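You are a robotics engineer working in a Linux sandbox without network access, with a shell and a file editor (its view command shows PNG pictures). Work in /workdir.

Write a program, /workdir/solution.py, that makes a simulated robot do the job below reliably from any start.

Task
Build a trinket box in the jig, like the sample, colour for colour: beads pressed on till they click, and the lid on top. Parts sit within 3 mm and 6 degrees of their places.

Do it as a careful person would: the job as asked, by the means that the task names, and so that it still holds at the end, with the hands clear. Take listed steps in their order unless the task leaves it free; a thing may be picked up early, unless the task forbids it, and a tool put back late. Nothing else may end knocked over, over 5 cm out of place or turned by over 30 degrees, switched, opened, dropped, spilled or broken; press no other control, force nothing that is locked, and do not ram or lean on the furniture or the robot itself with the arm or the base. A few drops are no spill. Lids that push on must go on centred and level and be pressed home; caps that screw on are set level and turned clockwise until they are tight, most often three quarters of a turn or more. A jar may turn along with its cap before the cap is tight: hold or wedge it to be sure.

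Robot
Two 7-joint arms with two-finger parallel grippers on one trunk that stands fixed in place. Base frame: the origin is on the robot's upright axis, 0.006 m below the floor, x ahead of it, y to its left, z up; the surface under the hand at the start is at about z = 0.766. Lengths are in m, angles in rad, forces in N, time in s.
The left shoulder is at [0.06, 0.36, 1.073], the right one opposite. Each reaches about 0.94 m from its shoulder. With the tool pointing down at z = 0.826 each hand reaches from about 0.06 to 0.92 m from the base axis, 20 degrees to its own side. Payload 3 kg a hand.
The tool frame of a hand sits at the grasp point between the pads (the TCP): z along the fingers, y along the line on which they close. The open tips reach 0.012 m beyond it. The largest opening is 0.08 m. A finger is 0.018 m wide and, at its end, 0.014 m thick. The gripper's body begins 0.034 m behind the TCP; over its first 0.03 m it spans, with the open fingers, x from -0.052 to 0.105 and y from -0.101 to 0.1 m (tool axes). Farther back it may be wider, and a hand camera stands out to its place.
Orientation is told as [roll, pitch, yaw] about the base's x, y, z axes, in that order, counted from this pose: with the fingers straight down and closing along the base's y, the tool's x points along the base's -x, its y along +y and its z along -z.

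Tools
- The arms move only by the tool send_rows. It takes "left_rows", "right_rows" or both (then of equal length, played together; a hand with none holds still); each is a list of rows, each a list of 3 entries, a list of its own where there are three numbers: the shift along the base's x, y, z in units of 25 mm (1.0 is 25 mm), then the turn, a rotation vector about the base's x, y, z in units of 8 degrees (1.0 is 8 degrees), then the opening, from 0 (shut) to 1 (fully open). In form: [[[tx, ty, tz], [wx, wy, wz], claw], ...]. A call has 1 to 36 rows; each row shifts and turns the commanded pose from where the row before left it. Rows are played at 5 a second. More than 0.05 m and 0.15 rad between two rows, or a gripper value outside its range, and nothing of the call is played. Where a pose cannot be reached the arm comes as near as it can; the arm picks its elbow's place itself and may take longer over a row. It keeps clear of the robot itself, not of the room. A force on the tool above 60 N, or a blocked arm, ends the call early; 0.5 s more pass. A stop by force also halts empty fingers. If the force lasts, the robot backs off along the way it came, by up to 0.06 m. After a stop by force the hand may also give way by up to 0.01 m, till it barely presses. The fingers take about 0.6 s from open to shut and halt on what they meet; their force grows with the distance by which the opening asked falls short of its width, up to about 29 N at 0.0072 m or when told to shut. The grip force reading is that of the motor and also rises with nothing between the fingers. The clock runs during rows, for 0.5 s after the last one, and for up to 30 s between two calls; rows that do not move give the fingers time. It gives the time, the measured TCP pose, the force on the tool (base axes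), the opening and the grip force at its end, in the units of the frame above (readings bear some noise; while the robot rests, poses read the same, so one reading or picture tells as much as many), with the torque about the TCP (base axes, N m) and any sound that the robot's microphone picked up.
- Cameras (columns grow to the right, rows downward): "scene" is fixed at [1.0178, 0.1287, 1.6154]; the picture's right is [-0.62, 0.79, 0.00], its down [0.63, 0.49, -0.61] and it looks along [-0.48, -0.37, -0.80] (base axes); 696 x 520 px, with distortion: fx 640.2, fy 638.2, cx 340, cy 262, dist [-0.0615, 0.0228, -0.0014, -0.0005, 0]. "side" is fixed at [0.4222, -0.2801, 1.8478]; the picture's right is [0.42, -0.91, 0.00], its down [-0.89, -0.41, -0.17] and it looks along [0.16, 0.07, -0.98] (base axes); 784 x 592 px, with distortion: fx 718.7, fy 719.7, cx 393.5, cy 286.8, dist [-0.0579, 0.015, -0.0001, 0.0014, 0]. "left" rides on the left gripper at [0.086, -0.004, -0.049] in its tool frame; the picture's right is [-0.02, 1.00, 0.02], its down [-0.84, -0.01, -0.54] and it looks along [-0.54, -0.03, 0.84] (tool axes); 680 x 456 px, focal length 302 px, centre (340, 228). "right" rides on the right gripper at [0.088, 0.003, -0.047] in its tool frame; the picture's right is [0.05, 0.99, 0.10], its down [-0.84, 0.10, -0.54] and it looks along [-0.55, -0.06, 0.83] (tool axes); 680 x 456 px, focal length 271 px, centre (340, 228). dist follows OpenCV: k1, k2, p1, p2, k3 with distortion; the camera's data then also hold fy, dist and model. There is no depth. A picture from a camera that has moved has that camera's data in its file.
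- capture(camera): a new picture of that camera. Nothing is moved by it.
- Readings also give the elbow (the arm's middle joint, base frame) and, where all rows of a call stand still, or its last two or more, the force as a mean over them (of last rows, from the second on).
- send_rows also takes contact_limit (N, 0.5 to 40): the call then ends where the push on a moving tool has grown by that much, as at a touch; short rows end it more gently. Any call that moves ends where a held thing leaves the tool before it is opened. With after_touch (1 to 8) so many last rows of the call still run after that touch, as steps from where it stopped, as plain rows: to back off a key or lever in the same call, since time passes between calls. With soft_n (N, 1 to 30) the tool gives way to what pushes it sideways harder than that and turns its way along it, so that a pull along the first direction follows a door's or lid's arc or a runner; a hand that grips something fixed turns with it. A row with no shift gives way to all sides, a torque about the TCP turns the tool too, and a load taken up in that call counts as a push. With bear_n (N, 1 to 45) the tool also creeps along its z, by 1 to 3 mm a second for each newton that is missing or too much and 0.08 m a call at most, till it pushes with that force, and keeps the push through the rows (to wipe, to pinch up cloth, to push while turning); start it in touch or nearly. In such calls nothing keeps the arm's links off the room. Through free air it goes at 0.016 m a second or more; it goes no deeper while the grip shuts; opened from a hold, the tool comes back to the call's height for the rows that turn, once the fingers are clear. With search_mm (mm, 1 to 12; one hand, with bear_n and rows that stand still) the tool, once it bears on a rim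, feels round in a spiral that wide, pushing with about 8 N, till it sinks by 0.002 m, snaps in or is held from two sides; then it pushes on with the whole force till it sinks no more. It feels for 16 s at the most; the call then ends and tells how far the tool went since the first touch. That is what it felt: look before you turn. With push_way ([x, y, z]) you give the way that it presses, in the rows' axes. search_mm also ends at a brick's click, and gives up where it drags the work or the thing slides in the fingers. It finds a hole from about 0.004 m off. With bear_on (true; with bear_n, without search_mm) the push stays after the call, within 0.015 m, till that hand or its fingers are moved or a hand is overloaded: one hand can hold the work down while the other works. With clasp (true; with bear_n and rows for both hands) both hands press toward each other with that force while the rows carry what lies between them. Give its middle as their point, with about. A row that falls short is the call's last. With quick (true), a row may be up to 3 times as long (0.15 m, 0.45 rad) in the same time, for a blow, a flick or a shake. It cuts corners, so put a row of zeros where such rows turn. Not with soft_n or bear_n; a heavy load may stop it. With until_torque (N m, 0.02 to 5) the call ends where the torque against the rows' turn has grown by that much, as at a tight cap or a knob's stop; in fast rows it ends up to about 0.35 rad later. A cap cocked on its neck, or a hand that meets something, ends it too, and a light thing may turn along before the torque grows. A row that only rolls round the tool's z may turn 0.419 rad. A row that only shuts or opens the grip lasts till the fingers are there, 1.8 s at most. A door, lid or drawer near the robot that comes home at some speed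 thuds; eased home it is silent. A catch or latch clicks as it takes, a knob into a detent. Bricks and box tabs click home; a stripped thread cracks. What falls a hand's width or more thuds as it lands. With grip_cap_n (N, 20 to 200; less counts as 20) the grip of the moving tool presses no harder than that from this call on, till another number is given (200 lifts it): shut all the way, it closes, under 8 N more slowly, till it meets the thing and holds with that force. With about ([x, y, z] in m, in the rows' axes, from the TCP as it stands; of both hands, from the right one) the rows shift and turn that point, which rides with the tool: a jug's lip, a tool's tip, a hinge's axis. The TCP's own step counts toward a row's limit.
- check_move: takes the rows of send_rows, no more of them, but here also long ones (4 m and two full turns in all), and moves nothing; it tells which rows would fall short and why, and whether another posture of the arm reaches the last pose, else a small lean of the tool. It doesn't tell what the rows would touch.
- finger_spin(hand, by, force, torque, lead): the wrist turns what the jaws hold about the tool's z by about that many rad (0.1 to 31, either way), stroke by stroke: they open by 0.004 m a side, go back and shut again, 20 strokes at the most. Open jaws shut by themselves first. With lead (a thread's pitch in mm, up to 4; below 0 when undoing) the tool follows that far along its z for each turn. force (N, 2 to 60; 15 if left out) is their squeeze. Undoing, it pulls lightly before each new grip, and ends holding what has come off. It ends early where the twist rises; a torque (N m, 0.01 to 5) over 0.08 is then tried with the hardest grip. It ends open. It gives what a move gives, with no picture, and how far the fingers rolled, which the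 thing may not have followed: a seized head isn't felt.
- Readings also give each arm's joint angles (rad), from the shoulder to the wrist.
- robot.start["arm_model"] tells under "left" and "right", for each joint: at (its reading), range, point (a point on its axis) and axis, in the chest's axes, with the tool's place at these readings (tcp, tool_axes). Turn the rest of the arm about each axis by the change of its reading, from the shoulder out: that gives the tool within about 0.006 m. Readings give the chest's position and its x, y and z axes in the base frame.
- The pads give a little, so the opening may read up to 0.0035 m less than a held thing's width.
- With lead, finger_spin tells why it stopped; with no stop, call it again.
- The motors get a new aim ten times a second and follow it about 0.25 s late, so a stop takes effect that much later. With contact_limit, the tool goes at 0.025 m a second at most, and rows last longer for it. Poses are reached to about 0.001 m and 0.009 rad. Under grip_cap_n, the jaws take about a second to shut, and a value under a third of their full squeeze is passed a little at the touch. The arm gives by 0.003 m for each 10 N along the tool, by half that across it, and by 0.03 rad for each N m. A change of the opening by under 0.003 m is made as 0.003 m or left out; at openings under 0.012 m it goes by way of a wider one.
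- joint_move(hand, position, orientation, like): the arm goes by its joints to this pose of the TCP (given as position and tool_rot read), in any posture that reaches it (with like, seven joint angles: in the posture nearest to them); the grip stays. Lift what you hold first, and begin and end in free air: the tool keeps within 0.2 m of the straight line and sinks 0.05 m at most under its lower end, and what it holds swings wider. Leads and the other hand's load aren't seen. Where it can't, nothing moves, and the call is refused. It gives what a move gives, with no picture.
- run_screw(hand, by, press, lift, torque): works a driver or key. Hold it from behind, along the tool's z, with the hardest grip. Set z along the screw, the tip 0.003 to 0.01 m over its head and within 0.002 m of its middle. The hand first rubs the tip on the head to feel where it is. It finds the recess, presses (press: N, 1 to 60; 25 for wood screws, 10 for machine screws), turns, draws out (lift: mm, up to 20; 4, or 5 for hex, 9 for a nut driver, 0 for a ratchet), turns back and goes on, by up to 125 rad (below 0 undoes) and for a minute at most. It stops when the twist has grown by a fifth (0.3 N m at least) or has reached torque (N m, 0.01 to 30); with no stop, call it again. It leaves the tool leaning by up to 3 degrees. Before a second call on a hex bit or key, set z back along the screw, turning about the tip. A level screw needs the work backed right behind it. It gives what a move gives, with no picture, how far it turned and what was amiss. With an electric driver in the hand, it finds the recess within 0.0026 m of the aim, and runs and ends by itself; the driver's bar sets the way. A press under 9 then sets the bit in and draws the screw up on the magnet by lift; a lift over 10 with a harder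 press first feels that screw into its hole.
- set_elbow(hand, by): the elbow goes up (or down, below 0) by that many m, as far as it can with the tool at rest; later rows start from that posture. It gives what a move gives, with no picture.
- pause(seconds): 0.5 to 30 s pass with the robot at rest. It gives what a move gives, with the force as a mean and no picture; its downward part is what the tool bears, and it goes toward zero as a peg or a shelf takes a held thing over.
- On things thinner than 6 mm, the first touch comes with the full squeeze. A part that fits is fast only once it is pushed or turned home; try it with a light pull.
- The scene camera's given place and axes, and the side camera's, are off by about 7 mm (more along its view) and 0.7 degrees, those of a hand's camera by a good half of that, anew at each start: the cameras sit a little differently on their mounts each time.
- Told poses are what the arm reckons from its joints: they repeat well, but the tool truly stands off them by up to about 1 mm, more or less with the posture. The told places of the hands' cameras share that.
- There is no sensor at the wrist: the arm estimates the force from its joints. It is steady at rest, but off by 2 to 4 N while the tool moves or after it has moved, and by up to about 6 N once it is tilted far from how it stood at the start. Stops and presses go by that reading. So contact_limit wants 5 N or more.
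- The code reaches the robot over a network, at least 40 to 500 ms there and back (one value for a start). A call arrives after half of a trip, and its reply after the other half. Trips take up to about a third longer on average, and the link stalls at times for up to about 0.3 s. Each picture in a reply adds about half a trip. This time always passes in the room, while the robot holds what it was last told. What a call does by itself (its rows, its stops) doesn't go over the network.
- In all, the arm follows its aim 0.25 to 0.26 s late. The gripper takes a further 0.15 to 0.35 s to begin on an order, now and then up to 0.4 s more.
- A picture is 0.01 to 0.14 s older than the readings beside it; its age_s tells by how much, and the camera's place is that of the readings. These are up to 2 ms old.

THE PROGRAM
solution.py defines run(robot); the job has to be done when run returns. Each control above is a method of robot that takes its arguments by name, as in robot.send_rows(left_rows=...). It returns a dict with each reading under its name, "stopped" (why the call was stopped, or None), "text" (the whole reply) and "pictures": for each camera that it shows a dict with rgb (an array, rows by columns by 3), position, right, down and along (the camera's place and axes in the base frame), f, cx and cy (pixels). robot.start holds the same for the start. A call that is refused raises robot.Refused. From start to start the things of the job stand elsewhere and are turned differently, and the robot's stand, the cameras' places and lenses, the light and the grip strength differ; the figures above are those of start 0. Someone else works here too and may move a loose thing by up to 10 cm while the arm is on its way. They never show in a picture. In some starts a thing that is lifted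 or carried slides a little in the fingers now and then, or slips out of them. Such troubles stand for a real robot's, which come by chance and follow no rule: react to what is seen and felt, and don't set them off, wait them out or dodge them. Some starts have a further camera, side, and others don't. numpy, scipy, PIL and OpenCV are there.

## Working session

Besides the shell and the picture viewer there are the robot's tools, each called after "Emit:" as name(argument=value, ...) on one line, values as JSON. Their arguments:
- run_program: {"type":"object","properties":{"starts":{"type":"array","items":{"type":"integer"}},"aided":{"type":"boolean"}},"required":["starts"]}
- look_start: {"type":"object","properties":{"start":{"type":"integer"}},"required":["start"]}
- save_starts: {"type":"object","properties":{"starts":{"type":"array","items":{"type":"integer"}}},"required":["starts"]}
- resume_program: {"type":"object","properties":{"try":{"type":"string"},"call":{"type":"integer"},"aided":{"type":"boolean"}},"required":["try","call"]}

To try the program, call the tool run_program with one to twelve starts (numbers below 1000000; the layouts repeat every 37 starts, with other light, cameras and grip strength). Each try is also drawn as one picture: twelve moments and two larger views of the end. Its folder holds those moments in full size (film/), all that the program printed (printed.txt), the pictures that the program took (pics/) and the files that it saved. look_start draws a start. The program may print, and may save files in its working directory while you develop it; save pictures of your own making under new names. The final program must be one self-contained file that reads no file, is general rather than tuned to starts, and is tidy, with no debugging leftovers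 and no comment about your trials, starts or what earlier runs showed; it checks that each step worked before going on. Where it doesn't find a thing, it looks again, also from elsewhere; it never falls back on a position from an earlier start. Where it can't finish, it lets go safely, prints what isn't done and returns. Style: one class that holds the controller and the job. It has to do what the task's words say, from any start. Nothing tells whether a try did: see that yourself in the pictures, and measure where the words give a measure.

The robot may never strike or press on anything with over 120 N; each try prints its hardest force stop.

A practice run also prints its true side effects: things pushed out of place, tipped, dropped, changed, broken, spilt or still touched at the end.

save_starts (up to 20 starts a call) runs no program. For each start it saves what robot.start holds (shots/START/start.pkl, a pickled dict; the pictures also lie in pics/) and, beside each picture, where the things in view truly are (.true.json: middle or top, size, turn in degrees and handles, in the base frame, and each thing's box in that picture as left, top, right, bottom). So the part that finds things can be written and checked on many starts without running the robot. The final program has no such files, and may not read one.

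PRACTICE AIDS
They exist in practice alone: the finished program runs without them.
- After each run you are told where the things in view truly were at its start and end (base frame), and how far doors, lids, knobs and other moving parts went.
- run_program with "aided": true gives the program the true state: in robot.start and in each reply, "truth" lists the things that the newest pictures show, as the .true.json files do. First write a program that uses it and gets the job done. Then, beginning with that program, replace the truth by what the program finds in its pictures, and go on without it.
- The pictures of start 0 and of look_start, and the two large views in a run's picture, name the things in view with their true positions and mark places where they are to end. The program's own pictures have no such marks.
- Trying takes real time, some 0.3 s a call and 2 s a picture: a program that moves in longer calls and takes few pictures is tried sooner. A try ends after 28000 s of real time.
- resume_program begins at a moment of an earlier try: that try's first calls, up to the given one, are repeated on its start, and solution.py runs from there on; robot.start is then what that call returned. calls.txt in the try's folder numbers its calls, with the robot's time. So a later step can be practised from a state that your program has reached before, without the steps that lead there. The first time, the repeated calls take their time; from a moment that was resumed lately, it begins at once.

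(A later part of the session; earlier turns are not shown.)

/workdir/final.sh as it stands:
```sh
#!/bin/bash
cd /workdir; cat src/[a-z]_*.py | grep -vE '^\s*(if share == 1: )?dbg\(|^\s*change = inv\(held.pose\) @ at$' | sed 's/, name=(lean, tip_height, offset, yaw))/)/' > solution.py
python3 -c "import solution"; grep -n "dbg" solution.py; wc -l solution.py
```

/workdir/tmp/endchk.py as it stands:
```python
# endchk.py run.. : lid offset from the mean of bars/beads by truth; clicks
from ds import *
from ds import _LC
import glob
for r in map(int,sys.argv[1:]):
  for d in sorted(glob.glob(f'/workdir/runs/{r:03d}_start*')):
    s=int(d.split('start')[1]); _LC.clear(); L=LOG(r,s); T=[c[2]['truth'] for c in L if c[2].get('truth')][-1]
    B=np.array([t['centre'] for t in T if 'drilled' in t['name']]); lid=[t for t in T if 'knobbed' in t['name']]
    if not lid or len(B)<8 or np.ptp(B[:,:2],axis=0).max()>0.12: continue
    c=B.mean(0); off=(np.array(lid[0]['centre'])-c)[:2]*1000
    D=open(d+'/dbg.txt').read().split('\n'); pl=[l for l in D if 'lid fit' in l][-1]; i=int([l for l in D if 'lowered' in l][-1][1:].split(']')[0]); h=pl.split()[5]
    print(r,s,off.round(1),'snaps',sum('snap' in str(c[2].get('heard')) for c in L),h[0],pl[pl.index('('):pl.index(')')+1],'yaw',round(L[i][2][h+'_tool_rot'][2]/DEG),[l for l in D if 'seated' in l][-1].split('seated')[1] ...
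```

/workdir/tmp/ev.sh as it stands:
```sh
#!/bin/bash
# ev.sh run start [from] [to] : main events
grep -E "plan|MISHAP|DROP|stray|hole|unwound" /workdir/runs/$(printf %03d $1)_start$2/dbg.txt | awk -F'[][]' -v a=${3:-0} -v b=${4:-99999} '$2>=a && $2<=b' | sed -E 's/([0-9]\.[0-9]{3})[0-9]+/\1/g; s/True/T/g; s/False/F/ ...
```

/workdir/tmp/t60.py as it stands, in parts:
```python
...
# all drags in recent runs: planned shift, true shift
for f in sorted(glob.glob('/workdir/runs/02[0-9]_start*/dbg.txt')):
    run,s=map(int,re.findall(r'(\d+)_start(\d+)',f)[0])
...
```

Emit:
run_program(starts=[157,161,190,191,195,196,197,202,203,204,208,233], aided=true)

```text
start 157: the program ran to its end; ended at 884 s after 423 calls; force stops 0; side effects: none; picture: runs/035_start157/film.png
truly, at the start (base frame, m): purple drilled bar middle [0.739, 0.052, 0.771], turned -161.0 degrees; purple drilled bar middle [0.85, -0.388, 0.771], turned 89.0 degrees; plain drilled bar middle [0.84, -0.29, 0.771], turned 10.0 degrees; plain drilled bar middle [0.808, -0.07, 0.771], turned -154.0 degrees; green drilled bar middle [0.779, 0.015, 0.771], turned -6.0 degrees; green drilled bar middle [0.768, -0.413, 0.771], turned -90.0 degrees; pink drilled bar middle [0.661, -0.47, 0.771], turned -163.0 degrees; pink drilled bar middle [0.648, -0.177, 0.771], turned -152.0 degrees; knobbed stick lid middle [0.663, -0.355, 0.78], turned -109.0 degrees; corner bead middle [0.704, -0.087, 0.774], turned -155.0 degrees; corner bead middle [0.752, -0.284, 0.774], turned 121.0 degrees; corner bead middle [0.637, -0.229, 0.774], turned -102.0 degrees; corner bead middle [0.667, -0.014, 0.774], turned 139.0 degrees; sample trinket box middle [0.744, 0.161, 0.811], turned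 -96.0 degrees; cotton rag middle [0.763, 0.409, 0.766], its own corners [[0.607, 0.531, 0.767], [0.636, 0.272, 0.768], [0.901, 0.296, 0.766], [0.872, 0.553, 0.768]], 100% lying open; dowelled stick floor middle [0.779, -0.179, 0.801], turned -91.0 degrees
truly, at the end (base frame, m): purple drilled bar middle [0.824, -0.18, 0.788], turned -91.0 degrees; purple drilled bar middle [0.734, -0.178, 0.788], turned 89.0 degrees; plain drilled bar middle [0.778, -0.224, 0.799], turned -1.0 degrees; plain drilled bar middle [0.78, -0.134, 0.799], turned 179.0 degrees; green drilled bar middle [0.734, -0.178, 0.811], turned -91.0 degrees; green drilled bar middle [0.824, -0.18, 0.811], turned -91.0 degrees; pink drilled bar middle [0.78, -0.134, 0.822], turned 179.0 degrees; pink drilled bar middle [0.778, -0.224, 0.822], turned 179.0 degrees; knobbed stick lid middle [0.779, -0.178, 0.837], turned -91.0 degrees; corner bead middle [0.825, -0.135, 0.837], turned 158.0 degrees; corner bead middle [0.733, -0.223, 0.837], turned -160.0 degrees; corner bead middle [0.823, -0.225, 0.837], turned 112.0 degrees; corner bead middle [0.735, -0.133, 0.837], turned -25.0 degrees
All parts are in their places.
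real 1203 cpu 109

start 161: the program ran to its end; ended at 868 s after 412 calls; force stops 0; side effects: none; picture: runs/035_start161/film.png
truly, at the start (base frame, m): purple drilled bar middle [0.798, -0.317, 0.775], turned -151.0 degrees; purple drilled bar middle [0.821, -0.37, 0.775], turned -133.0 degrees; plain drilled bar middle [0.814, -0.017, 0.775], turned 86.0 degrees; plain drilled bar middle [0.81, 0.097, 0.775], turned -1.0 degrees; green drilled bar middle [0.724, -0.043, 0.775], turned -63.0 degrees; green drilled bar middle [0.744, -0.478, 0.775], turned -154.0 degrees; pink drilled bar middle [0.706, 0.048, 0.775], turned -19.0 degrees; pink drilled bar middle [0.796, -0.244, 0.775], turned 175.0 degrees; knobbed stick lid middle [0.672, -0.336, 0.784], turned -105.0 degrees; corner bead middle [0.682, -0.204, 0.778], turned -89.0 degrees; corner bead middle [0.674, -0.026, 0.778], turned -128.0 degrees; corner bead middle [0.644, -0.098, 0.778], turned -136.0 degrees; corner bead middle [0.709, -0.234, 0.778], turned -44.0 degrees; sample trinket box middle [0.807, 0.185, 0.815], turned -81.0 degrees; dowelled stick floor middle [0.824, -0.168, 0.806], turned -93.0 degrees
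truly, at the end (base frame, m): purple drilled bar middle [0.779, -0.167, 0.792], turned -93.0 degrees; purple drilled bar middle [0.869, -0.172, 0.792], turned -93.0 degrees; plain drilled bar middle [0.822, -0.214, 0.804], turned -3.0 degrees; plain drilled bar middle [0.827, -0.124, 0.804], turned -3.0 degrees; green drilled bar middle [0.869, -0.171, 0.815], turned 87.0 degrees; green drilled bar middle [0.779, -0.166, 0.815], turned -93.0 degrees; pink drilled bar middle [0.822, -0.214, 0.826], turned 177.0 degrees; pink drilled bar middle [0.827, -0.124, 0.826], turned 177.0 degrees; knobbed stick lid middle [0.825, -0.169, 0.841], turned -93.0 degrees; corner bead middle [0.867, -0.216, 0.841], turned 116.0 degrees; corner bead middle [0.777, -0.212, 0.841], turned 50.0 degrees; corner bead middle [0.782, -0.121, 0.841], turned 41.0 degrees; corner bead middle [0.872, -0.126, 0.841], turned 167.0 degrees
All parts are in their places.
real 1141 cpu 103

start 190: the program ran to its end; ended at 917 s after 399 calls; force stops 0; side effects: none; picture: runs/035_start190/film.png
truly, at the start (base frame, m): purple drilled bar middle [0.615, 0.097, 0.766], turned 179.0 degrees; purple drilled bar middle [0.627, -0.341, 0.766], turned -25.0 degrees; plain drilled bar middle [0.669, -0.003, 0.766], turned -14.0 degrees; plain drilled bar middle [0.775, -0.417, 0.766], turned 139.0 degrees; green drilled bar middle [0.588, 0.063, 0.766], turned -175.0 degrees; green drilled bar middle [0.565, -0.081, 0.766], turned -98.0 degrees; pink drilled bar middle [0.72, -0.252, 0.766], turned -13.0 degrees; pink drilled bar middle [0.647, -0.049, 0.766], turned 6.0 degrees; knobbed stick lid middle [0.601, -0.433, 0.775], turned 15.0 degrees; corner bead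 middle [0.51, 0.09, 0.768], turned 101.0 degrees; corner bead middle [0.521, -0.284, 0.768], turned -155.0 degrees; corner bead middle [0.624, -0.29, 0.768], turned 161.0 degrees; corner bead middle [0.556, -0.27, 0.768], turned -38.0 degrees; sample trinket box middle [0.617, 0.196, 0.806], turned -97.0 degrees; dowelled stick floor middle [0.679, -0.148, 0.797], turned -85.0 degrees
truly, at the end (base frame, m): purple drilled bar middle [0.633, -0.153, 0.783], turned 95.0 degrees; purple drilled bar middle [0.725, -0.144, 0.783], turned 95.0 degrees; plain drilled bar middle [0.675, -0.102, 0.795], turned 5.0 degrees; plain drilled bar middle [0.683, -0.195, 0.795], turned 5.0 degrees; green drilled bar middle [0.632, -0.153, 0.806], turned 95.0 degrees; green drilled bar middle [0.725, -0.144, 0.806], turned -85.0 degrees; pink drilled bar middle [0.683, -0.195, 0.818], turned 5.0 degrees; pink drilled bar middle [0.675, -0.102, 0.818], turned 5.0 degrees; knobbed stick lid middle [0.68, -0.147, 0.833], turned 95.0 degrees; corner bead middle [0.628, -0.107, 0.833], turned 28.0 degrees; corner bead middle [0.637, -0.199, 0.833], turned -151.0 degrees; corner bead middle [0.721, -0.098, 0.833], turned 100.0 degrees; corner bead middle [0.729, -0.191, 0.833], turned -17.0 degrees; cotton rag middle [0.604, 0.435, 0.761], its own corners [[0.436, 0.541, 0.761], [0.492, 0.287, 0.762], [0.752, 0.336, 0.761], [0.698, 0.59, 0.762]], 100% lying open; sample trinket box middle [0.617, 0.196, 0.806], turned -97.0 degrees
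With the purple bar: the bar is not where it was.
All parts are in their places.
real 1184 cpu 127

start 191: the program ran to its end; ended at 765 s after 372 calls; force stops 0; side effects: none; picture: runs/035_start191/film.png
truly, at the start (base frame, m): purple drilled bar middle [0.821, -0.245, 0.767], turned -73.0 degrees; purple drilled bar middle [0.667, -0.223, 0.767], turned -163.0 degrees; plain drilled bar middle [0.815, -0.405, 0.767], turned 6.0 degrees; plain drilled bar middle [0.807, -0.352, 0.767], turned -174.0 degrees; green drilled bar middle [0.671, 0.15, 0.767], turned -180.0 degrees; green drilled bar middle [0.756, -0.015, 0.767], turned -168.0 degrees; pink drilled bar middle [0.65, -0.099, 0.767], turned -37.0 degrees; pink drilled bar middle [0.725, 0.052, 0.767], turned 179.0 degrees; knobbed stick lid middle [0.682, -0.403, 0.776], turned 105.0 degrees; corner bead middle [0.587, 0.145, 0.77], turned -27.0 degrees; corner bead middle [0.652, -0.028, 0.77], turned -18.0 degrees; corner bead middle [0.626, 0.023, 0.77], turned 25.0 degrees; corner bead middle [0.713, 0.12, 0.77], turned -159.0 degrees; sample trinket box middle [0.718, 0.248, 0.809], turned -81.0 degrees; dowelled stick floor middle [0.777, -0.099, 0.799], turned -86.0 degrees
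truly, at the end (base frame, m): purple drilled bar middle [0.824, -0.095, 0.785], turned 93.0 degrees; purple drilled bar middle [0.729, -0.101, 0.785], turned -87.0 degrees; plain drilled bar middle [0.774, -0.05, 0.797], turned 4.0 degrees; plain drilled bar middle [0.779, -0.146, 0.797], turned -176.0 degrees; green drilled bar middle [0.824, -0.096, 0.809], turned -86.0 degrees; green drilled bar middle [0.729, -0.101, 0.809], turned -86.0 degrees; pink drilled bar middle [0.779, -0.146, 0.821], turned 4.0 degrees; pink drilled bar middle [0.773, -0.051, 0.821], turned -177.0 degrees; knobbed stick lid middle [0.777, -0.098, 0.837], turned -86.0 degrees; corner bead middle [0.732, -0.149, 0.837], turned 157.0 degrees; corner bead middle [0.821, -0.047, 0.837], turned -121.0 degrees; corner bead middle [0.827, -0.143, 0.837], turned -153.0 degrees; corner bead middle [0.726, -0.053, 0.837], turned 144.0 degrees; cotton rag middle [0.705, 0.485, 0.762], its own corners [[0.538, 0.592, 0.763], [0.592, 0.337, 0.764], [0.853, 0.385, 0.762], [0.8, 0.639, 0.764]], 100% lying open
All parts are in their places.
real 1038 cpu 87

start 195: the program ran to its end; ended at 1014 s after 441 calls; force stops 0; side effects: none; picture: runs/035_start195/film.png
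truly, at the start (base frame, m): purple drilled bar middle [0.621, 0.043, 0.76], turned -95.0 degrees; purple drilled bar middle [0.687, -0.257, 0.76], turned -163.0 degrees; plain drilled bar middle [0.693, -0.074, 0.76], turned -4.0 degrees; plain drilled bar middle [0.548, -0.113, 0.76], turned 164.0 degrees; green drilled bar middle [0.567, -0.073, 0.76], turned -8.0 degrees; green drilled bar middle [0.767, -0.463, 0.76], turned -153.0 degrees; pink drilled bar middle [0.713, -0.372, 0.76], turned 20.0 degrees; pink drilled bar middle [0.556, -0.238, 0.76], turned 78.0 degrees; knobbed stick lid middle [0.568, -0.397, 0.769], turned 115.0 degrees; corner bead middle [0.583, -0.003, 0.763], turned -87.0 degrees; corner bead middle [0.483, -0.053, 0.763], turned 72.0 degrees; corner bead middle [0.532, 0.088, 0.763], turned -25.0 degrees; corner bead middle [0.496, -0.017, 0.763], turned 21.0 degrees; sample trinket box middle [0.606, 0.196, 0.801], turned -93.0 degrees; dowelled stick floor middle [0.682, -0.155, 0.791], turned -84.0 degrees
truly, at the end (base frame, m): purple drilled bar middle [0.636, -0.16, 0.778], turned -84.0 degrees; purple drilled bar middle [0.728, -0.151, 0.778], turned -84.0 degrees; plain drilled bar middle [0.677, -0.11, 0.789], turned 6.0 degrees; plain drilled bar middle [0.686, -0.201, 0.789], turned -174.0 degrees; green drilled bar middle [0.728, -0.151, 0.801], turned 95.0 degrees; green drilled bar middle [0.636, -0.16, 0.801], turned -84.0 degrees; pink drilled bar middle [0.686, -0.201, 0.812], turned 6.0 degrees; pink drilled bar middle [0.677, -0.11, 0.812], turned -174.0 degrees; knobbed stick lid middle [0.682, -0.155, 0.827], turned -84.0 degrees; corner bead middle [0.723, -0.105, 0.827], turned -42.0 degrees; corner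 bead middle [0.631, -0.114, 0.827], turned -106.0 degrees; corner bead middle [0.64, -0.206, 0.827], turned 166.0 degrees; corner bead middle [0.732, -0.197, 0.827], turned 163.0 degrees; cotton rag middle [0.59, 0.425, 0.755], its own corners [[0.419, 0.527, 0.756], [0.482, 0.274, 0.757], [0.741, 0.331, 0.755], [0.679, 0.583, 0.757]], 100% lying open; sample trinket box middle [0.606, 0.196, 0.801], turned -93.0 degrees
With the bead: the right arm was stopped: stopped in row 13 (right han
All parts are in their places.
real 1287 cpu 124

start 196: the program ran to its end; ended at 1055 s after 482 calls; force stops 0; side effects: none; picture: runs/035_start196/film.png
truly, at the start (base frame, m): purple drilled bar middle [0.836, 0.056, 0.765], turned -94.0 degrees; purple drilled bar middle [0.694, -0.391, 0.765], turned -14.0 degrees; plain drilled bar middle [0.843, -0.36, 0.765], turned -32.0 degrees; plain drilled bar middle [0.718, 0.069, 0.765], turned -59.0 degrees; green drilled bar middle [0.881, -0.056, 0.765], turned 178.0 degrees; green drilled bar middle [0.859, -0.473, 0.765], turned -152.0 degrees; pink drilled bar middle [0.709, -0.175, 0.765], turned -160.0 degrees; pink drilled bar middle [0.846, -0.274, 0.765], turned -7.0 degrees; knobbed stick lid middle [0.705, -0.308, 0.773], turned -89.0 degrees; corner bead middle [0.649, 0.006, 0.767], turned -171.0 degrees; corner bead middle [0.733, -0.004, 0.767], turned 160.0 degrees; corner bead middle [0.697, -0.095, 0.767], turned 177.0 degrees; corner bead middle [0.691, -0.048, 0.767], turned 100.0 degrees; sample trinket box middle [0.807, 0.223, 0.804], turned -56.0 degrees; dowelled stick floor middle [0.833, -0.13, 0.795], turned -91.0 degrees; cotton rag middle [0.821, 0.457,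 0.76], its own corners [[0.665, 0.581, 0.761], [0.693, 0.322, 0.762], [0.958, 0.343, 0.76], [0.931, 0.601, 0.762]], 100% lying open
truly, at the end (base frame, m): purple drilled bar middle [0.789, -0.131, 0.782], turned -90.0 degrees; purple drilled bar middle [0.877, -0.131, 0.782], turned -90.0 degrees; plain drilled bar middle [0.833, -0.174, 0.793], turned 0.0 degrees; plain drilled bar middle [0.832, -0.086, 0.793], turned 0.0 degrees; green drilled bar middle [0.877, -0.131, 0.804], turned -90.0 degrees; green drilled bar middle [0.789, -0.131, 0.804], turned 90.0 degrees; pink drilled bar middle [0.833, -0.175, 0.815], turned 0.0 degrees; pink drilled bar middle [0.833, -0.086, 0.815], turned 0.0 degrees; knobbed stick lid middle [0.833, -0.13, 0.829], turned 90.0 degrees; corner bead middle [0.789, -0.175, 0.829], turned 9.0 degrees; corner bead middle [0.877, -0.086, 0.829], turned 85.0 degrees; corner bead middle [0.788, -0.086, 0.829], turned -135.0 degrees; corner bead middle [0.877, -0.175, 0.829], turned -20.0 degrees
With the purple bar: the right arm was stopped: stopped in row 3 (righ
With the plain bar: the bar is not where it was.
All parts are in their places.
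real 1256 cpu 108

start 197: the program ran to its end; ended at 813 s after 373 calls; force stops 0; side effects: none; picture: runs/035_start197/film.png
truly, at the start (base frame, m): purple drilled bar middle [0.801, -0.235, 0.772], turned -2.0 degrees; purple drilled bar middle [0.759, -0.182, 0.772], turned -174.0 degrees; plain drilled bar middle [0.723, -0.482, 0.772], turned -171.0 degrees; plain drilled bar middle [0.744, -0.057, 0.772], turned -12.0 degrees; green drilled bar middle [0.767, -0.53, 0.772], turned 164.0 degrees; green drilled bar middle [0.697, -0.633, 0.772], turned -165.0 degrees; pink drilled bar middle [0.68, -0.107, 0.772], turned -41.0 degrees; pink drilled bar middle [0.796, -0.434, 0.772], turned 173.0 degrees; knobbed stick lid middle [0.608, -0.451, 0.781], turned -100.0 degrees; corner bead middle [0.644, -0.208, 0.774], turned -81.0 degrees; corner bead middle [0.652, -0.301, 0.774], turned 70.0 degrees; corner bead middle [0.584, -0.229, 0.774], turned -127.0 degrees; corner bead middle [0.6, -0.075, 0.774], turned -65.0 degrees; sample trinket box middle [0.75, 0.029, 0.813], turned -99.0 degrees; dowelled stick floor middle [0.744, -0.315, 0.803], turned -97.0 degrees; cotton rag middle [0.785, 0.272, 0.766], its own corners [[0.641, 0.409, 0.767], [0.646, 0.148, 0.768], [0.911, 0.146, 0.766], [0.907, 0.405, 0.768]], 100% lying open
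truly, at the end (base frame, m): purple drilled bar middle [0.696, -0.31, 0.789], turned 83.0 degrees; purple drilled bar middle [0.791, -0.321, 0.789], turned 83.0 degrees; plain drilled bar middle [0.739, -0.362, 0.801], turned 173.0 degrees; plain drilled bar middle [0.75, -0.268, 0.801], turned -7.0 degrees; green drilled bar middle [0.791, -0.32, 0.813], turned 83.0 degrees; green drilled bar middle [0.697, -0.309, 0.813], turned -96.0 degrees; pink drilled bar middle [0.749, -0.267, 0.825], turned -7.0 degrees; pink drilled bar middle [0.738, -0.362, 0.825], turned 173.0 degrees; knobbed stick lid middle [0.744, -0.316, 0.841], turned 83.0 degrees; corner bead middle [0.797, -0.273, 0.84], turned 100.0 degrees; corner bead middle [0.786, -0.368, 0.84], turned -102.0 degrees; corner bead middle [0.702, -0.262, 0.84], turned 31.0 degrees; corner bead middle [0.691, -0.357, 0.84], turned 108.0 degrees
All parts are in their places.
real 1060 cpu 99

start 202: the program ran to its end; ended at 994 s after 420 calls; force stops 0; side effects: none; picture: runs/035_start202/film.png
truly, at the start (base frame, m): purple drilled bar middle [0.679, 0.201, 0.766], turned -152.0 degrees; purple drilled bar middle [0.876, -0.122, 0.766], turned -17.0 degrees; plain drilled bar middle [0.888, -0.213, 0.766], turned 45.0 degrees; plain drilled bar middle [0.805, 0.236, 0.766], turned 6.0 degrees; green drilled bar middle [0.799, 0.185, 0.766], turned -19.0 degrees; green drilled bar middle [0.819, -0.313, 0.766], turned 147.0 degrees; pink drilled bar middle [0.688, -0.015, 0.766], turned -91.0 degrees; pink drilled bar middle [0.763, -0.151, 0.766], turned 103.0 degrees; knobbed stick lid middle [0.694, -0.229, 0.775], turned -88.0 degrees; corner bead middle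 [0.716, 0.088, 0.768], turned 130.0 degrees; corner bead middle [0.726, 0.142, 0.768], turned -122.0 degrees; corner bead middle [0.622, 0.256, 0.768], turned -100.0 degrees; corner bead middle [0.812, 0.091, 0.768], turned 56.0 degrees; sample trinket box middle [0.758, 0.334, 0.807], turned -73.0 degrees; cotton rag middle [0.748, 0.576, 0.761], its own corners [[0.579, 0.68, 0.761], [0.637, 0.426, 0.762], [0.897, 0.479, 0.761], [0.84, 0.732, 0.762]], 100% lying open; dowelled stick floor middle [0.829, -0.007, 0.797], turned -85.0 degrees
truly, at the end (base frame, m): purple drilled bar middle [0.782, -0.011, 0.783], turned -85.0 degrees; purple drilled bar middle [0.876, -0.002, 0.783], turned 95.0 degrees; plain drilled bar middle [0.833, -0.053, 0.795], turned 5.0 degrees; plain drilled bar middle [0.825, 0.04, 0.795], turned 5.0 degrees; green drilled bar middle [0.782, -0.011, 0.807], turned 95.0 degrees; green drilled bar middle [0.876, -0.003, 0.807], turned -85.0 degrees; pink drilled bar middle [0.825, 0.04, 0.819], turned -175.0 degrees; pink drilled bar middle [0.833, -0.054, 0.819], turned -175.0 degrees; knobbed stick lid middle [0.83, -0.007, 0.834], turned 95.0 degrees; corner bead middle [0.88, -0.049, 0.834], turned 168.0 degrees; corner bead middle [0.778, 0.037, 0.834], turned 69.0 degrees; corner bead middle [0.786, -0.058, 0.834], turned 160.0 degrees; corner bead middle [0.872, 0.045, 0.834], turned 125.0 degrees
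All parts are in their places.
real 1228 cpu 105

start 203: the program ran to its end; ended at 851 s after 412 calls; force stops 0; side effects: none; picture: runs/035_start203/film.png
truly, at the start (base frame, m): purple drilled bar middle [0.518, -0.246, 0.756], turned 77.0 degrees; purple drilled bar middle [0.655, 0.09, 0.756], turned -179.0 degrees; plain drilled bar middle [0.706, 0.033, 0.756], turned -3.0 degrees; plain drilled bar middle [0.741, -0.227, 0.756], turned 10.0 degrees; green drilled bar middle [0.64, -0.362, 0.756], turned 8.0 degrees; green drilled bar middle [0.541, -0.02, 0.756], turned 172.0 degrees; pink drilled bar middle [0.683, -0.059, 0.756], turned -179.0 degrees; pink drilled bar middle [0.611, -0.459, 0.756], turned -62.0 degrees; knobbed stick lid middle [0.724, -0.51, 0.764], turned 3.0 degrees; corner bead middle [0.597, 0.045, 0.758], turned 34.0 degrees; corner bead middle [0.548, -0.075, 0.758], turned 51.0 degrees; corner bead middle [0.501, -0.09, 0.758], turned -81.0 degrees; corner bead middle [0.491, -0.187, 0.758], turned 75.0 degrees; sample trinket box middle [0.63, 0.192, 0.795], turned -81.0 degrees; cotton rag middle [0.638, 0.438, 0.751], its own corners [[0.481, 0.559, 0.752], [0.513, 0.301, 0.753], [0.777, 0.326, 0.751], [0.746, 0.584, 0.753]], 100% lying open; dowelled stick floor middle [0.659, -0.15, 0.786], turned -91.0 degrees
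truly, at the end (base frame, m): purple drilled bar middle [0.702, -0.151, 0.772], turned 89.0 degrees; purple drilled bar middle [0.614, -0.149, 0.772], turned 89.0 degrees; plain drilled bar middle [0.659, -0.106, 0.783], turned 179.0 degrees; plain drilled bar middle [0.657, -0.194, 0.783], turned -1.0 degrees; green drilled bar middle [0.614, -0.15, 0.794], turned 89.0 degrees; green drilled bar middle [0.703, -0.151, 0.794], turned -91.0 degrees; pink drilled bar middle [0.659, -0.106, 0.806], turned 179.0 degrees; pink drilled bar middle [0.657, -0.194, 0.806], turned -1.0 degrees; knobbed stick lid middle [0.659, -0.15, 0.82], turned 89.0 degrees; corner bead middle [0.703, -0.106, 0.82], turned -164.0 degrees; corner bead middle [0.702, -0.195, 0.82], turned -132.0 degrees; corner bead middle [0.615, -0.105, 0.82], turned 86.0 degrees; corner bead middle [0.613, -0.194, 0.82], turned -124.0 degrees; cotton rag middle [0.638, 0.438, 0.751], its own corners [[0.481, 0.559, 0.752], [0.513, 0.301, 0.753], [0.777, 0.326, 0.751], [0.746, 0.584, 0.753]], 100% lying open; sample trinket box middle [0.63, 0.192, 0.795], turned -81.0 degrees
With the green bar: the bar is not where it was.
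All parts are in their places.
real 1116 cpu 116

start 204: the program ran to its end; ended at 832 s after 410 calls; force stops 0; side effects: none; picture: runs/035_start204/film.png
truly, at the start (base frame, m): purple drilled bar middle [0.787, -0.444, 0.761], turned -14.0 degrees; purple drilled bar middle [0.646, -0.532, 0.761], turned 127.0 degrees; plain drilled bar middle [0.784, -0.572, 0.761], turned -72.0 degrees; plain drilled bar middle [0.8, -0.33, 0.761], turned 13.0 degrees; green drilled bar middle [0.766, -0.069, 0.761], turned 7.0 degrees; green drilled bar middle [0.829, -0.016, 0.761], turned 177.0 degrees; pink drilled bar middle [0.659, -0.257, 0.761], turned 53.0 degrees; pink drilled bar middle [0.801, 0.028, 0.761], turned 13.0 degrees; knobbed stick lid middle [0.632, -0.399, 0.77], turned -93.0 degrees; corner bead middle [0.659, 0.019, 0.763], turned -37.0 degrees; corner bead middle [0.681, -0.054, 0.763], turned -77.0 degrees; corner bead middle [0.694, -0.12, 0.763], turned 125.0 degrees; corner bead middle [0.726, 0.0, 0.763], turned 31.0 degrees
truly, at the end (base frame, m): purple drilled bar middle [0.835, -0.215, 0.778], turned -93.0 degrees; purple drilled bar middle [0.742, -0.209, 0.778], turned 86.0 degrees; plain drilled bar middle [0.791, -0.165, 0.79], turned 177.0 degrees; plain drilled bar middle [0.786, -0.258, 0.79], turned -3.0 degrees; green drilled bar middle [0.835, -0.214, 0.802], turned 87.0 degrees; green drilled bar middle [0.742, -0.209, 0.802], turned 87.0 degrees; pink drilled bar middle [0.786, -0.259, 0.814], turned -4.0 degrees; pink drilled bar middle [0.791, -0.165, 0.814], turned -3.0 degrees; knobbed stick lid middle [0.788, -0.212, 0.829], turned 87.0 degrees; corner bead middle [0.739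, -0.256, 0.829], turned 141.0 degrees; corner bead middle [0.833, -0.262, 0.829], turned 104.0 degrees; corner bead middle [0.838, -0.168, 0.829], turned -26.0 degrees; corner bead middle [0.744, -0.162, 0.829], turned -3.0 degrees
All parts are in their places.
real 1128 cpu 101

start 208: the program ran to its end; ended at 919 s after 423 calls; force stops 0; side effects: none; picture: runs/035_start208/film.png
truly, at the start (base frame, m): purple drilled bar middle [0.629, 0.044, 0.765], turned -173.0 degrees; purple drilled bar middle [0.677, -0.475, 0.765], turned -8.0 degrees; plain drilled bar middle [0.672, -0.415, 0.765], turned -178.0 degrees; plain drilled bar middle [0.76, -0.045, 0.765], turned 174.0 degrees; green drilled bar middle [0.692, 0.001, 0.765], turned -178.0 degrees; green drilled bar middle [0.746, -0.284, 0.765], turned -6.0 degrees; pink drilled bar middle [0.591, -0.143, 0.765], turned -26.0 degrees; pink drilled bar middle [0.715, -0.373, 0.765], turned 15.0 degrees; knobbed stick lid middle [0.608, -0.313, 0.774], turned -95.0 degrees; corner bead middle [0.58, -0.056, 0.768], turned -87.0 degrees; corner bead middle [0.558, 0.008, 0.768], turned 1.0 degrees; corner bead middle [0.532, -0.272, 0.768], turned 79.0 degrees; corner bead middle [0.565, -0.192, 0.768], turned -160.0 degrees; dowelled stick floor middle [0.714, -0.186, 0.795], turned -86.0 degrees; sample trinket box middle [0.671, 0.152, 0.804], turned -87.0 degrees; cotton rag middle [0.652, 0.399, 0.761], its own corners [[0.486, 0.508, 0.761], [0.536, 0.253, 0.762], [0.798, 0.297, 0.76], [0.749, 0.552, 0.762]], 100% lying open
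truly, at the end (base frame, m): purple drilled bar middle [0.67, -0.188, 0.782], turned 93.0 degrees; purple drilled bar middle [0.758, -0.184, 0.782], turned -87.0 degrees; plain drilled bar middle [0.716, -0.23, 0.793], turned 3.0 degrees; plain drilled bar middle [0.711, -0.141, 0.793], turned -177.0 degrees; green drilled bar middle [0.669, -0.188, 0.804], turned -87.0 degrees; green drilled bar middle [0.758, -0.183, 0.804], turned -87.0 degrees; pink drilled bar middle [0.712, -0.141, 0.815], turned 3.0 degrees; pink drilled bar middle [0.716, -0.23, 0.815], turned 3.0 degrees; knobbed stick lid middle [0.714, -0.186, 0.83], turned 93.0 degrees; corner bead middle [0.756, -0.139, 0.83], turned 90.0 degrees; corner bead middle [0.672, -0.233, 0.83], turned -123.0 degrees; corner bead middle [0.667, -0.144, 0.83], turned -100.0 degrees; corner bead middle [0.761, -0.228, 0.83], turned 69.0 degrees; cotton rag middle [0.652, 0.399, 0.761], its own corners [[0.486, 0.508, 0.761], [0.536, 0.253, 0.762], [0.798, 0.297, 0.76], [0.749, 0.552, 0.762]], 100% lying open
With the plain bar: the bar is not where it was.
All parts are in their places.
real 1180 cpu 108

start 233: the program ran to its end; ended at 1102 s after 473 calls; force stops 0; side effects: none; picture: runs/035_start233/film.png
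truly, at the start (base frame, m): purple drilled bar middle [0.836, 0.056, 0.765], turned -94.0 degrees; purple drilled bar middle [0.694, -0.391, 0.765], turned -14.0 degrees; plain drilled bar middle [0.843, -0.36, 0.765], turned -32.0 degrees; plain drilled bar middle [0.718, 0.069, 0.765], turned -59.0 degrees; green drilled bar middle [0.881, -0.056, 0.765], turned 178.0 degrees; green drilled bar middle [0.859, -0.473, 0.765], turned -152.0 degrees; pink drilled bar middle [0.709, -0.175, 0.765], turned -160.0 degrees; pink drilled bar middle [0.846, -0.274, 0.765], turned -7.0 degrees; knobbed stick lid middle [0.705, -0.308, 0.773], turned -89.0 degrees; corner bead middle [0.649, 0.006, 0.767], turned -171.0 degrees; corner bead middle [0.733, -0.004, 0.767], turned 160.0 degrees; corner bead middle [0.697, -0.095, 0.767], turned 177.0 degrees; corner bead middle [0.691, -0.048, 0.767], turned 100.0 degrees; sample trinket box middle [0.807, 0.223, 0.804], turned -56.0 degrees; dowelled stick floor middle [0.833, -0.13, 0.795], turned -91.0 degrees; cotton rag middle [0.821, 0.457, 0.76], its own corners [[0.665, 0.581, 0.761], [0.693, 0.322, 0.762], [0.958, 0.343, 0.76], [0.931, 0.601, 0.762]], 100% lying open
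truly, at the end (base frame, m): purple drilled bar middle [0.789, -0.13, 0.782], turned -92.0 degrees; purple drilled bar middle [0.877, -0.133, 0.782], turned -92.0 degrees; plain drilled bar middle [0.832, -0.175, 0.793], turned -2.0 degrees; plain drilled bar middle [0.835, -0.087, 0.793], turned 178.0 degrees; green drilled bar middle [0.789, -0.13, 0.804], turned 88.0 degrees; green drilled bar middle [0.878, -0.132, 0.804], turned -92.0 degrees; pink drilled bar middle [0.832, -0.175, 0.815], turned -1.0 degrees; pink drilled bar middle [0.835, -0.087, 0.815], turned -2.0 degrees; knobbed stick lid middle [0.834, -0.131, 0.829], turned 88.0 degrees; corner bead middle [0.788, -0.174, 0.829], turned 125.0 degrees; corner bead middle [0.879, -0.088, 0.829], turned 59.0 degrees; corner bead middle [0.876, -0.176, 0.829], turned 0.0 degrees; corner bead middle [0.79, -0.085, 0.829], turned -81.0 degrees
With the purple bar: the bar is not in its place.
All parts are in their places.
real 1300 cpu 118
```

```bash
cd /workdir; cp -r src tmp/src_v9; cd tmp; python3 endchk.py 35 | cut -c1-150 | tail -14; sed -i 's#runs/02\[0-9\]_start#runs/035_start#' t60.py; python3 t60.py | sed 's/np.float64//g; s/dirtool.*bar/bar/' | cut -c1-170; sh ev.sh 35 233 | head -8; sh ev.sh 35 196 | head -5
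```

```text
35 157 [0. 1.] snaps 4 r (10, 14, 0, 0) yaw 89  0.9 [0.2, -0.2, -0.5] 0.2
35 161 [ 0.7 -0. ] snaps 4 r (10, 14, 0, 30) yaw 117  0.93 [-0.5, -0.5, -0.5] -0.1
35 190 [1.1 1.5] snaps 4 r (10, 14, 0, 0) yaw 96  0.94 [0.8, -1.2, -0.6] -0.2
35 191 [0.6 0.3] snaps 4 r (10, 14, 0, 0) yaw 93  0.9 [0.7, -0.5, -0.9] 0.1
35 195 [0.2 0.5] snaps 4 r (10, 14, 0, 30) yaw 126  0.93 [0.9, -0.4, -0.5] 0.1
35 196 [0.1 0.6] snaps 4 r (10, 14, 0, 60) yaw 150  0.91 [-0.1, 0.2, -0.4] -0.0
35 197 [ 0.1 -1.1] snaps 4 r (10, 14, 0, 30) yaw 114  0.91 [0.5, -0.6, -0.4] -0.1
35 202 [ 1.  -0.2] snaps 4 r (25, 14, 0, 90) yaw -176  0.91 [-0.8, -0.6, -0.2] -0.2
35 203 [0.9 0.1] snaps 4 r (10, 14, 0, 0) yaw 89  0.93 [0.1, 0.0, -0.4] -0.1
35 204 [-0.5 -0.3] snaps 4 r (10, 14, 0, 30) yaw 117  0.91 [0.4, 0.6, -0.5] 0.2
35 208 [ 0.2 -0.4] snaps 4 r (10, 14, 0, 30) yaw 123  0.91 [-0.3, -0.6, -0.5] 0.1
35 233 [0.6 0.1] snaps 4 r (10, 14, 0, 60) yaw 148  0.94 [0.1, -0.6, -0.4] 0.1
35 157 183 l plan [-14. -19.] true [-12. -17.] dyaw -1.0 tilt 0 lean 12 bar 0.5 Fz [0.0, 7.8, 6.0, 7.2] dz [(0.0), (-0.3)]
35 161 126 l plan [-79.   0.] true [-79.   0.] dyaw 1.0 tilt 0 lean 24 bar 1.0 Fz [0.1, 5.3, 6.9, 6.4] dz [(-0.3), (-0.2)]
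35 161 222 r plan [-40. -27.] true [-41. -27.] dyaw -1.0 tilt 0 lean 24 bar 0.8 Fz [2.6, 6.8, 7.7, 8.1] dz [(-0.1), (-0.3)]
35 190 77 l plan [-113.    3.] true [-53.   1.] dyaw 0.0 tilt 0 lean 24 bar 1.0 Fz [-0.5, 12.6, 5.4, 7.1] dz [(-0.2), (-0.3)]
35 191 153 r plan [-8. 23.] true [-9. 22.] dyaw 0.0 tilt 0 lean 12 bar 0.1 Fz [0.8, 6.8, 5.6, 5.6] dz [(0.3), (0.0)]
35 195 110 r plan [-10.  19.] true [-7.  9.] dyaw 0.0 tilt 0 lean 12 bar 0.5 Fz [3.1, 8.9, 9.0, 8.7] dz [(0.1), (-0.2)]
35 196 46 r plan [-11.  22.] true [-13.  23.] dyaw 1.0 tilt 0 lean 24 bar 0.5 Fz [5.5, 8.0, 7.3, 8.9] dz [(-0.2), (-0.3)]
35 196 260 r plan [ 10. -24.] true [  1. -19.] dyaw -1.0 tilt 0 lean 24 bar 0.5 Fz [0.1, 0.1, 1.4, -0.2] dz [(-0.5), (-0.5)]
35 197 111 r plan [-78.  16.] true [-73.  15.] dyaw 0.0 tilt 0 lean 33 bar 1.0 Fz [0.7, 7.9, 5.0, 6.9] dz [(-0.1), (-0.1)]
35 202 126 l plan [-78.  -8.] true [-80.  -8.] dyaw 0.0 tilt 0 lean 24 bar 1.0 Fz [1.5, 8.0, 6.6, 7.0] dz [(-0.2), (0.1)]
35 203 68 l plan [-77.  -1.] true [-71.  -2.] dyaw -1.0 tilt 0 lean 24 bar 1.0 Fz [3.0, 10.1, 8.2, 8.4] dz [(-0.3), (-0.2)]
35 204 151 r plan [-13. -20.] true [-15. -21.] dyaw 0.0 tilt 0 lean 24 bar 0.5 Fz [-1.8, 3.2, 1.2, -0.2] dz [(0.2), (0.1)]
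35 208 165 r plan [-18. -15.] true [-17. -15.] dyaw 0.0 tilt 0 lean 12 bar 0.8 Fz [1.8, 14.0, 6.0, 6.5] dz [(0.0), (-0.4)]
35 233 45 r plan [-11.  21.] true [-12.  22.] dyaw 0.0 tilt 0 lean 24 bar 0.5 Fz [2.0, 6.8, 7.8, 6.3] dz [(0.2), (-0.1)]
35 233 270 r plan [ 10. -24.] true [  1. -19.] dyaw 0.0 tilt 0 lean 24 bar 0.5 Fz [-1.7, -1.8, -0.8, -1.8] dz [(-0.2), (0.2)]
[27] unwound None [-0.086,-0.672,-0.099,2.801,-0.075,1.011,-0.124]
[45] plan 0 green bar drag right F 29.0 [0.883,-0.054] T T F
[55] plan 0 purple bar fit right (30,2,19,0) 0.0 [0.694,-0.391] T F T
[77] MISHAP the bar is not in its place
[86] stray bar purple 0.920 [0.877,-0.132,0.803] 88.581 0.226
[90] plan push right 2.52 [0.008,0.143,-0.131] [-0.4,0.1,-0.8]
[97] plan 1 purple bar lay left (30,2,8,0) 15.0 [0.835,0.055] T F F
[113] plan 1 purple bar fit right (10,2,8,0) 3.3 [0.801,0.021] T F F
[27] unwound None [-0.087,-0.67,-0.099,2.803,-0.07,1.007,-0.126]
[46] plan 0 green bar drag right F 27.9 [0.880,-0.055] T T F
[56] plan 0 purple bar fit right (30,2,19,0) 0.1 [0.693,-0.389] T F T
[76] unwound None [-0.084,-0.674,-0.105,2.803,-0.073,1.007,-0.124]
[78] plan 1 purple bar lay left (30,2,8,0) 14.7 [0.835,0.055] T F F
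```

```bash
cd /workdir; ./final.sh; python3 tmp/unused.py; awk 'length>120' solution.py | wc -l; grep -nE "truth|pickle|open\(|start [0-9]|run [0-9]|TODO|name=" solution.py; grep -n "^class \|^def run" solution.py; python3 -m pyflakes solution.py 2>/dev/null | head; md5sum solution.py; cp solution.py tmp/final_v1.py
```

```text
1926 solution.py
unused ['__init__']
undefined set() long 0 120
0
714:class Mishap(Exception):
718:class DeadEnd(Mishap):
725:class BoxBuilder:
1925:def run(robot):
d0922c2d67a7aa1dddd83d2f91061b6b  solution.py
```

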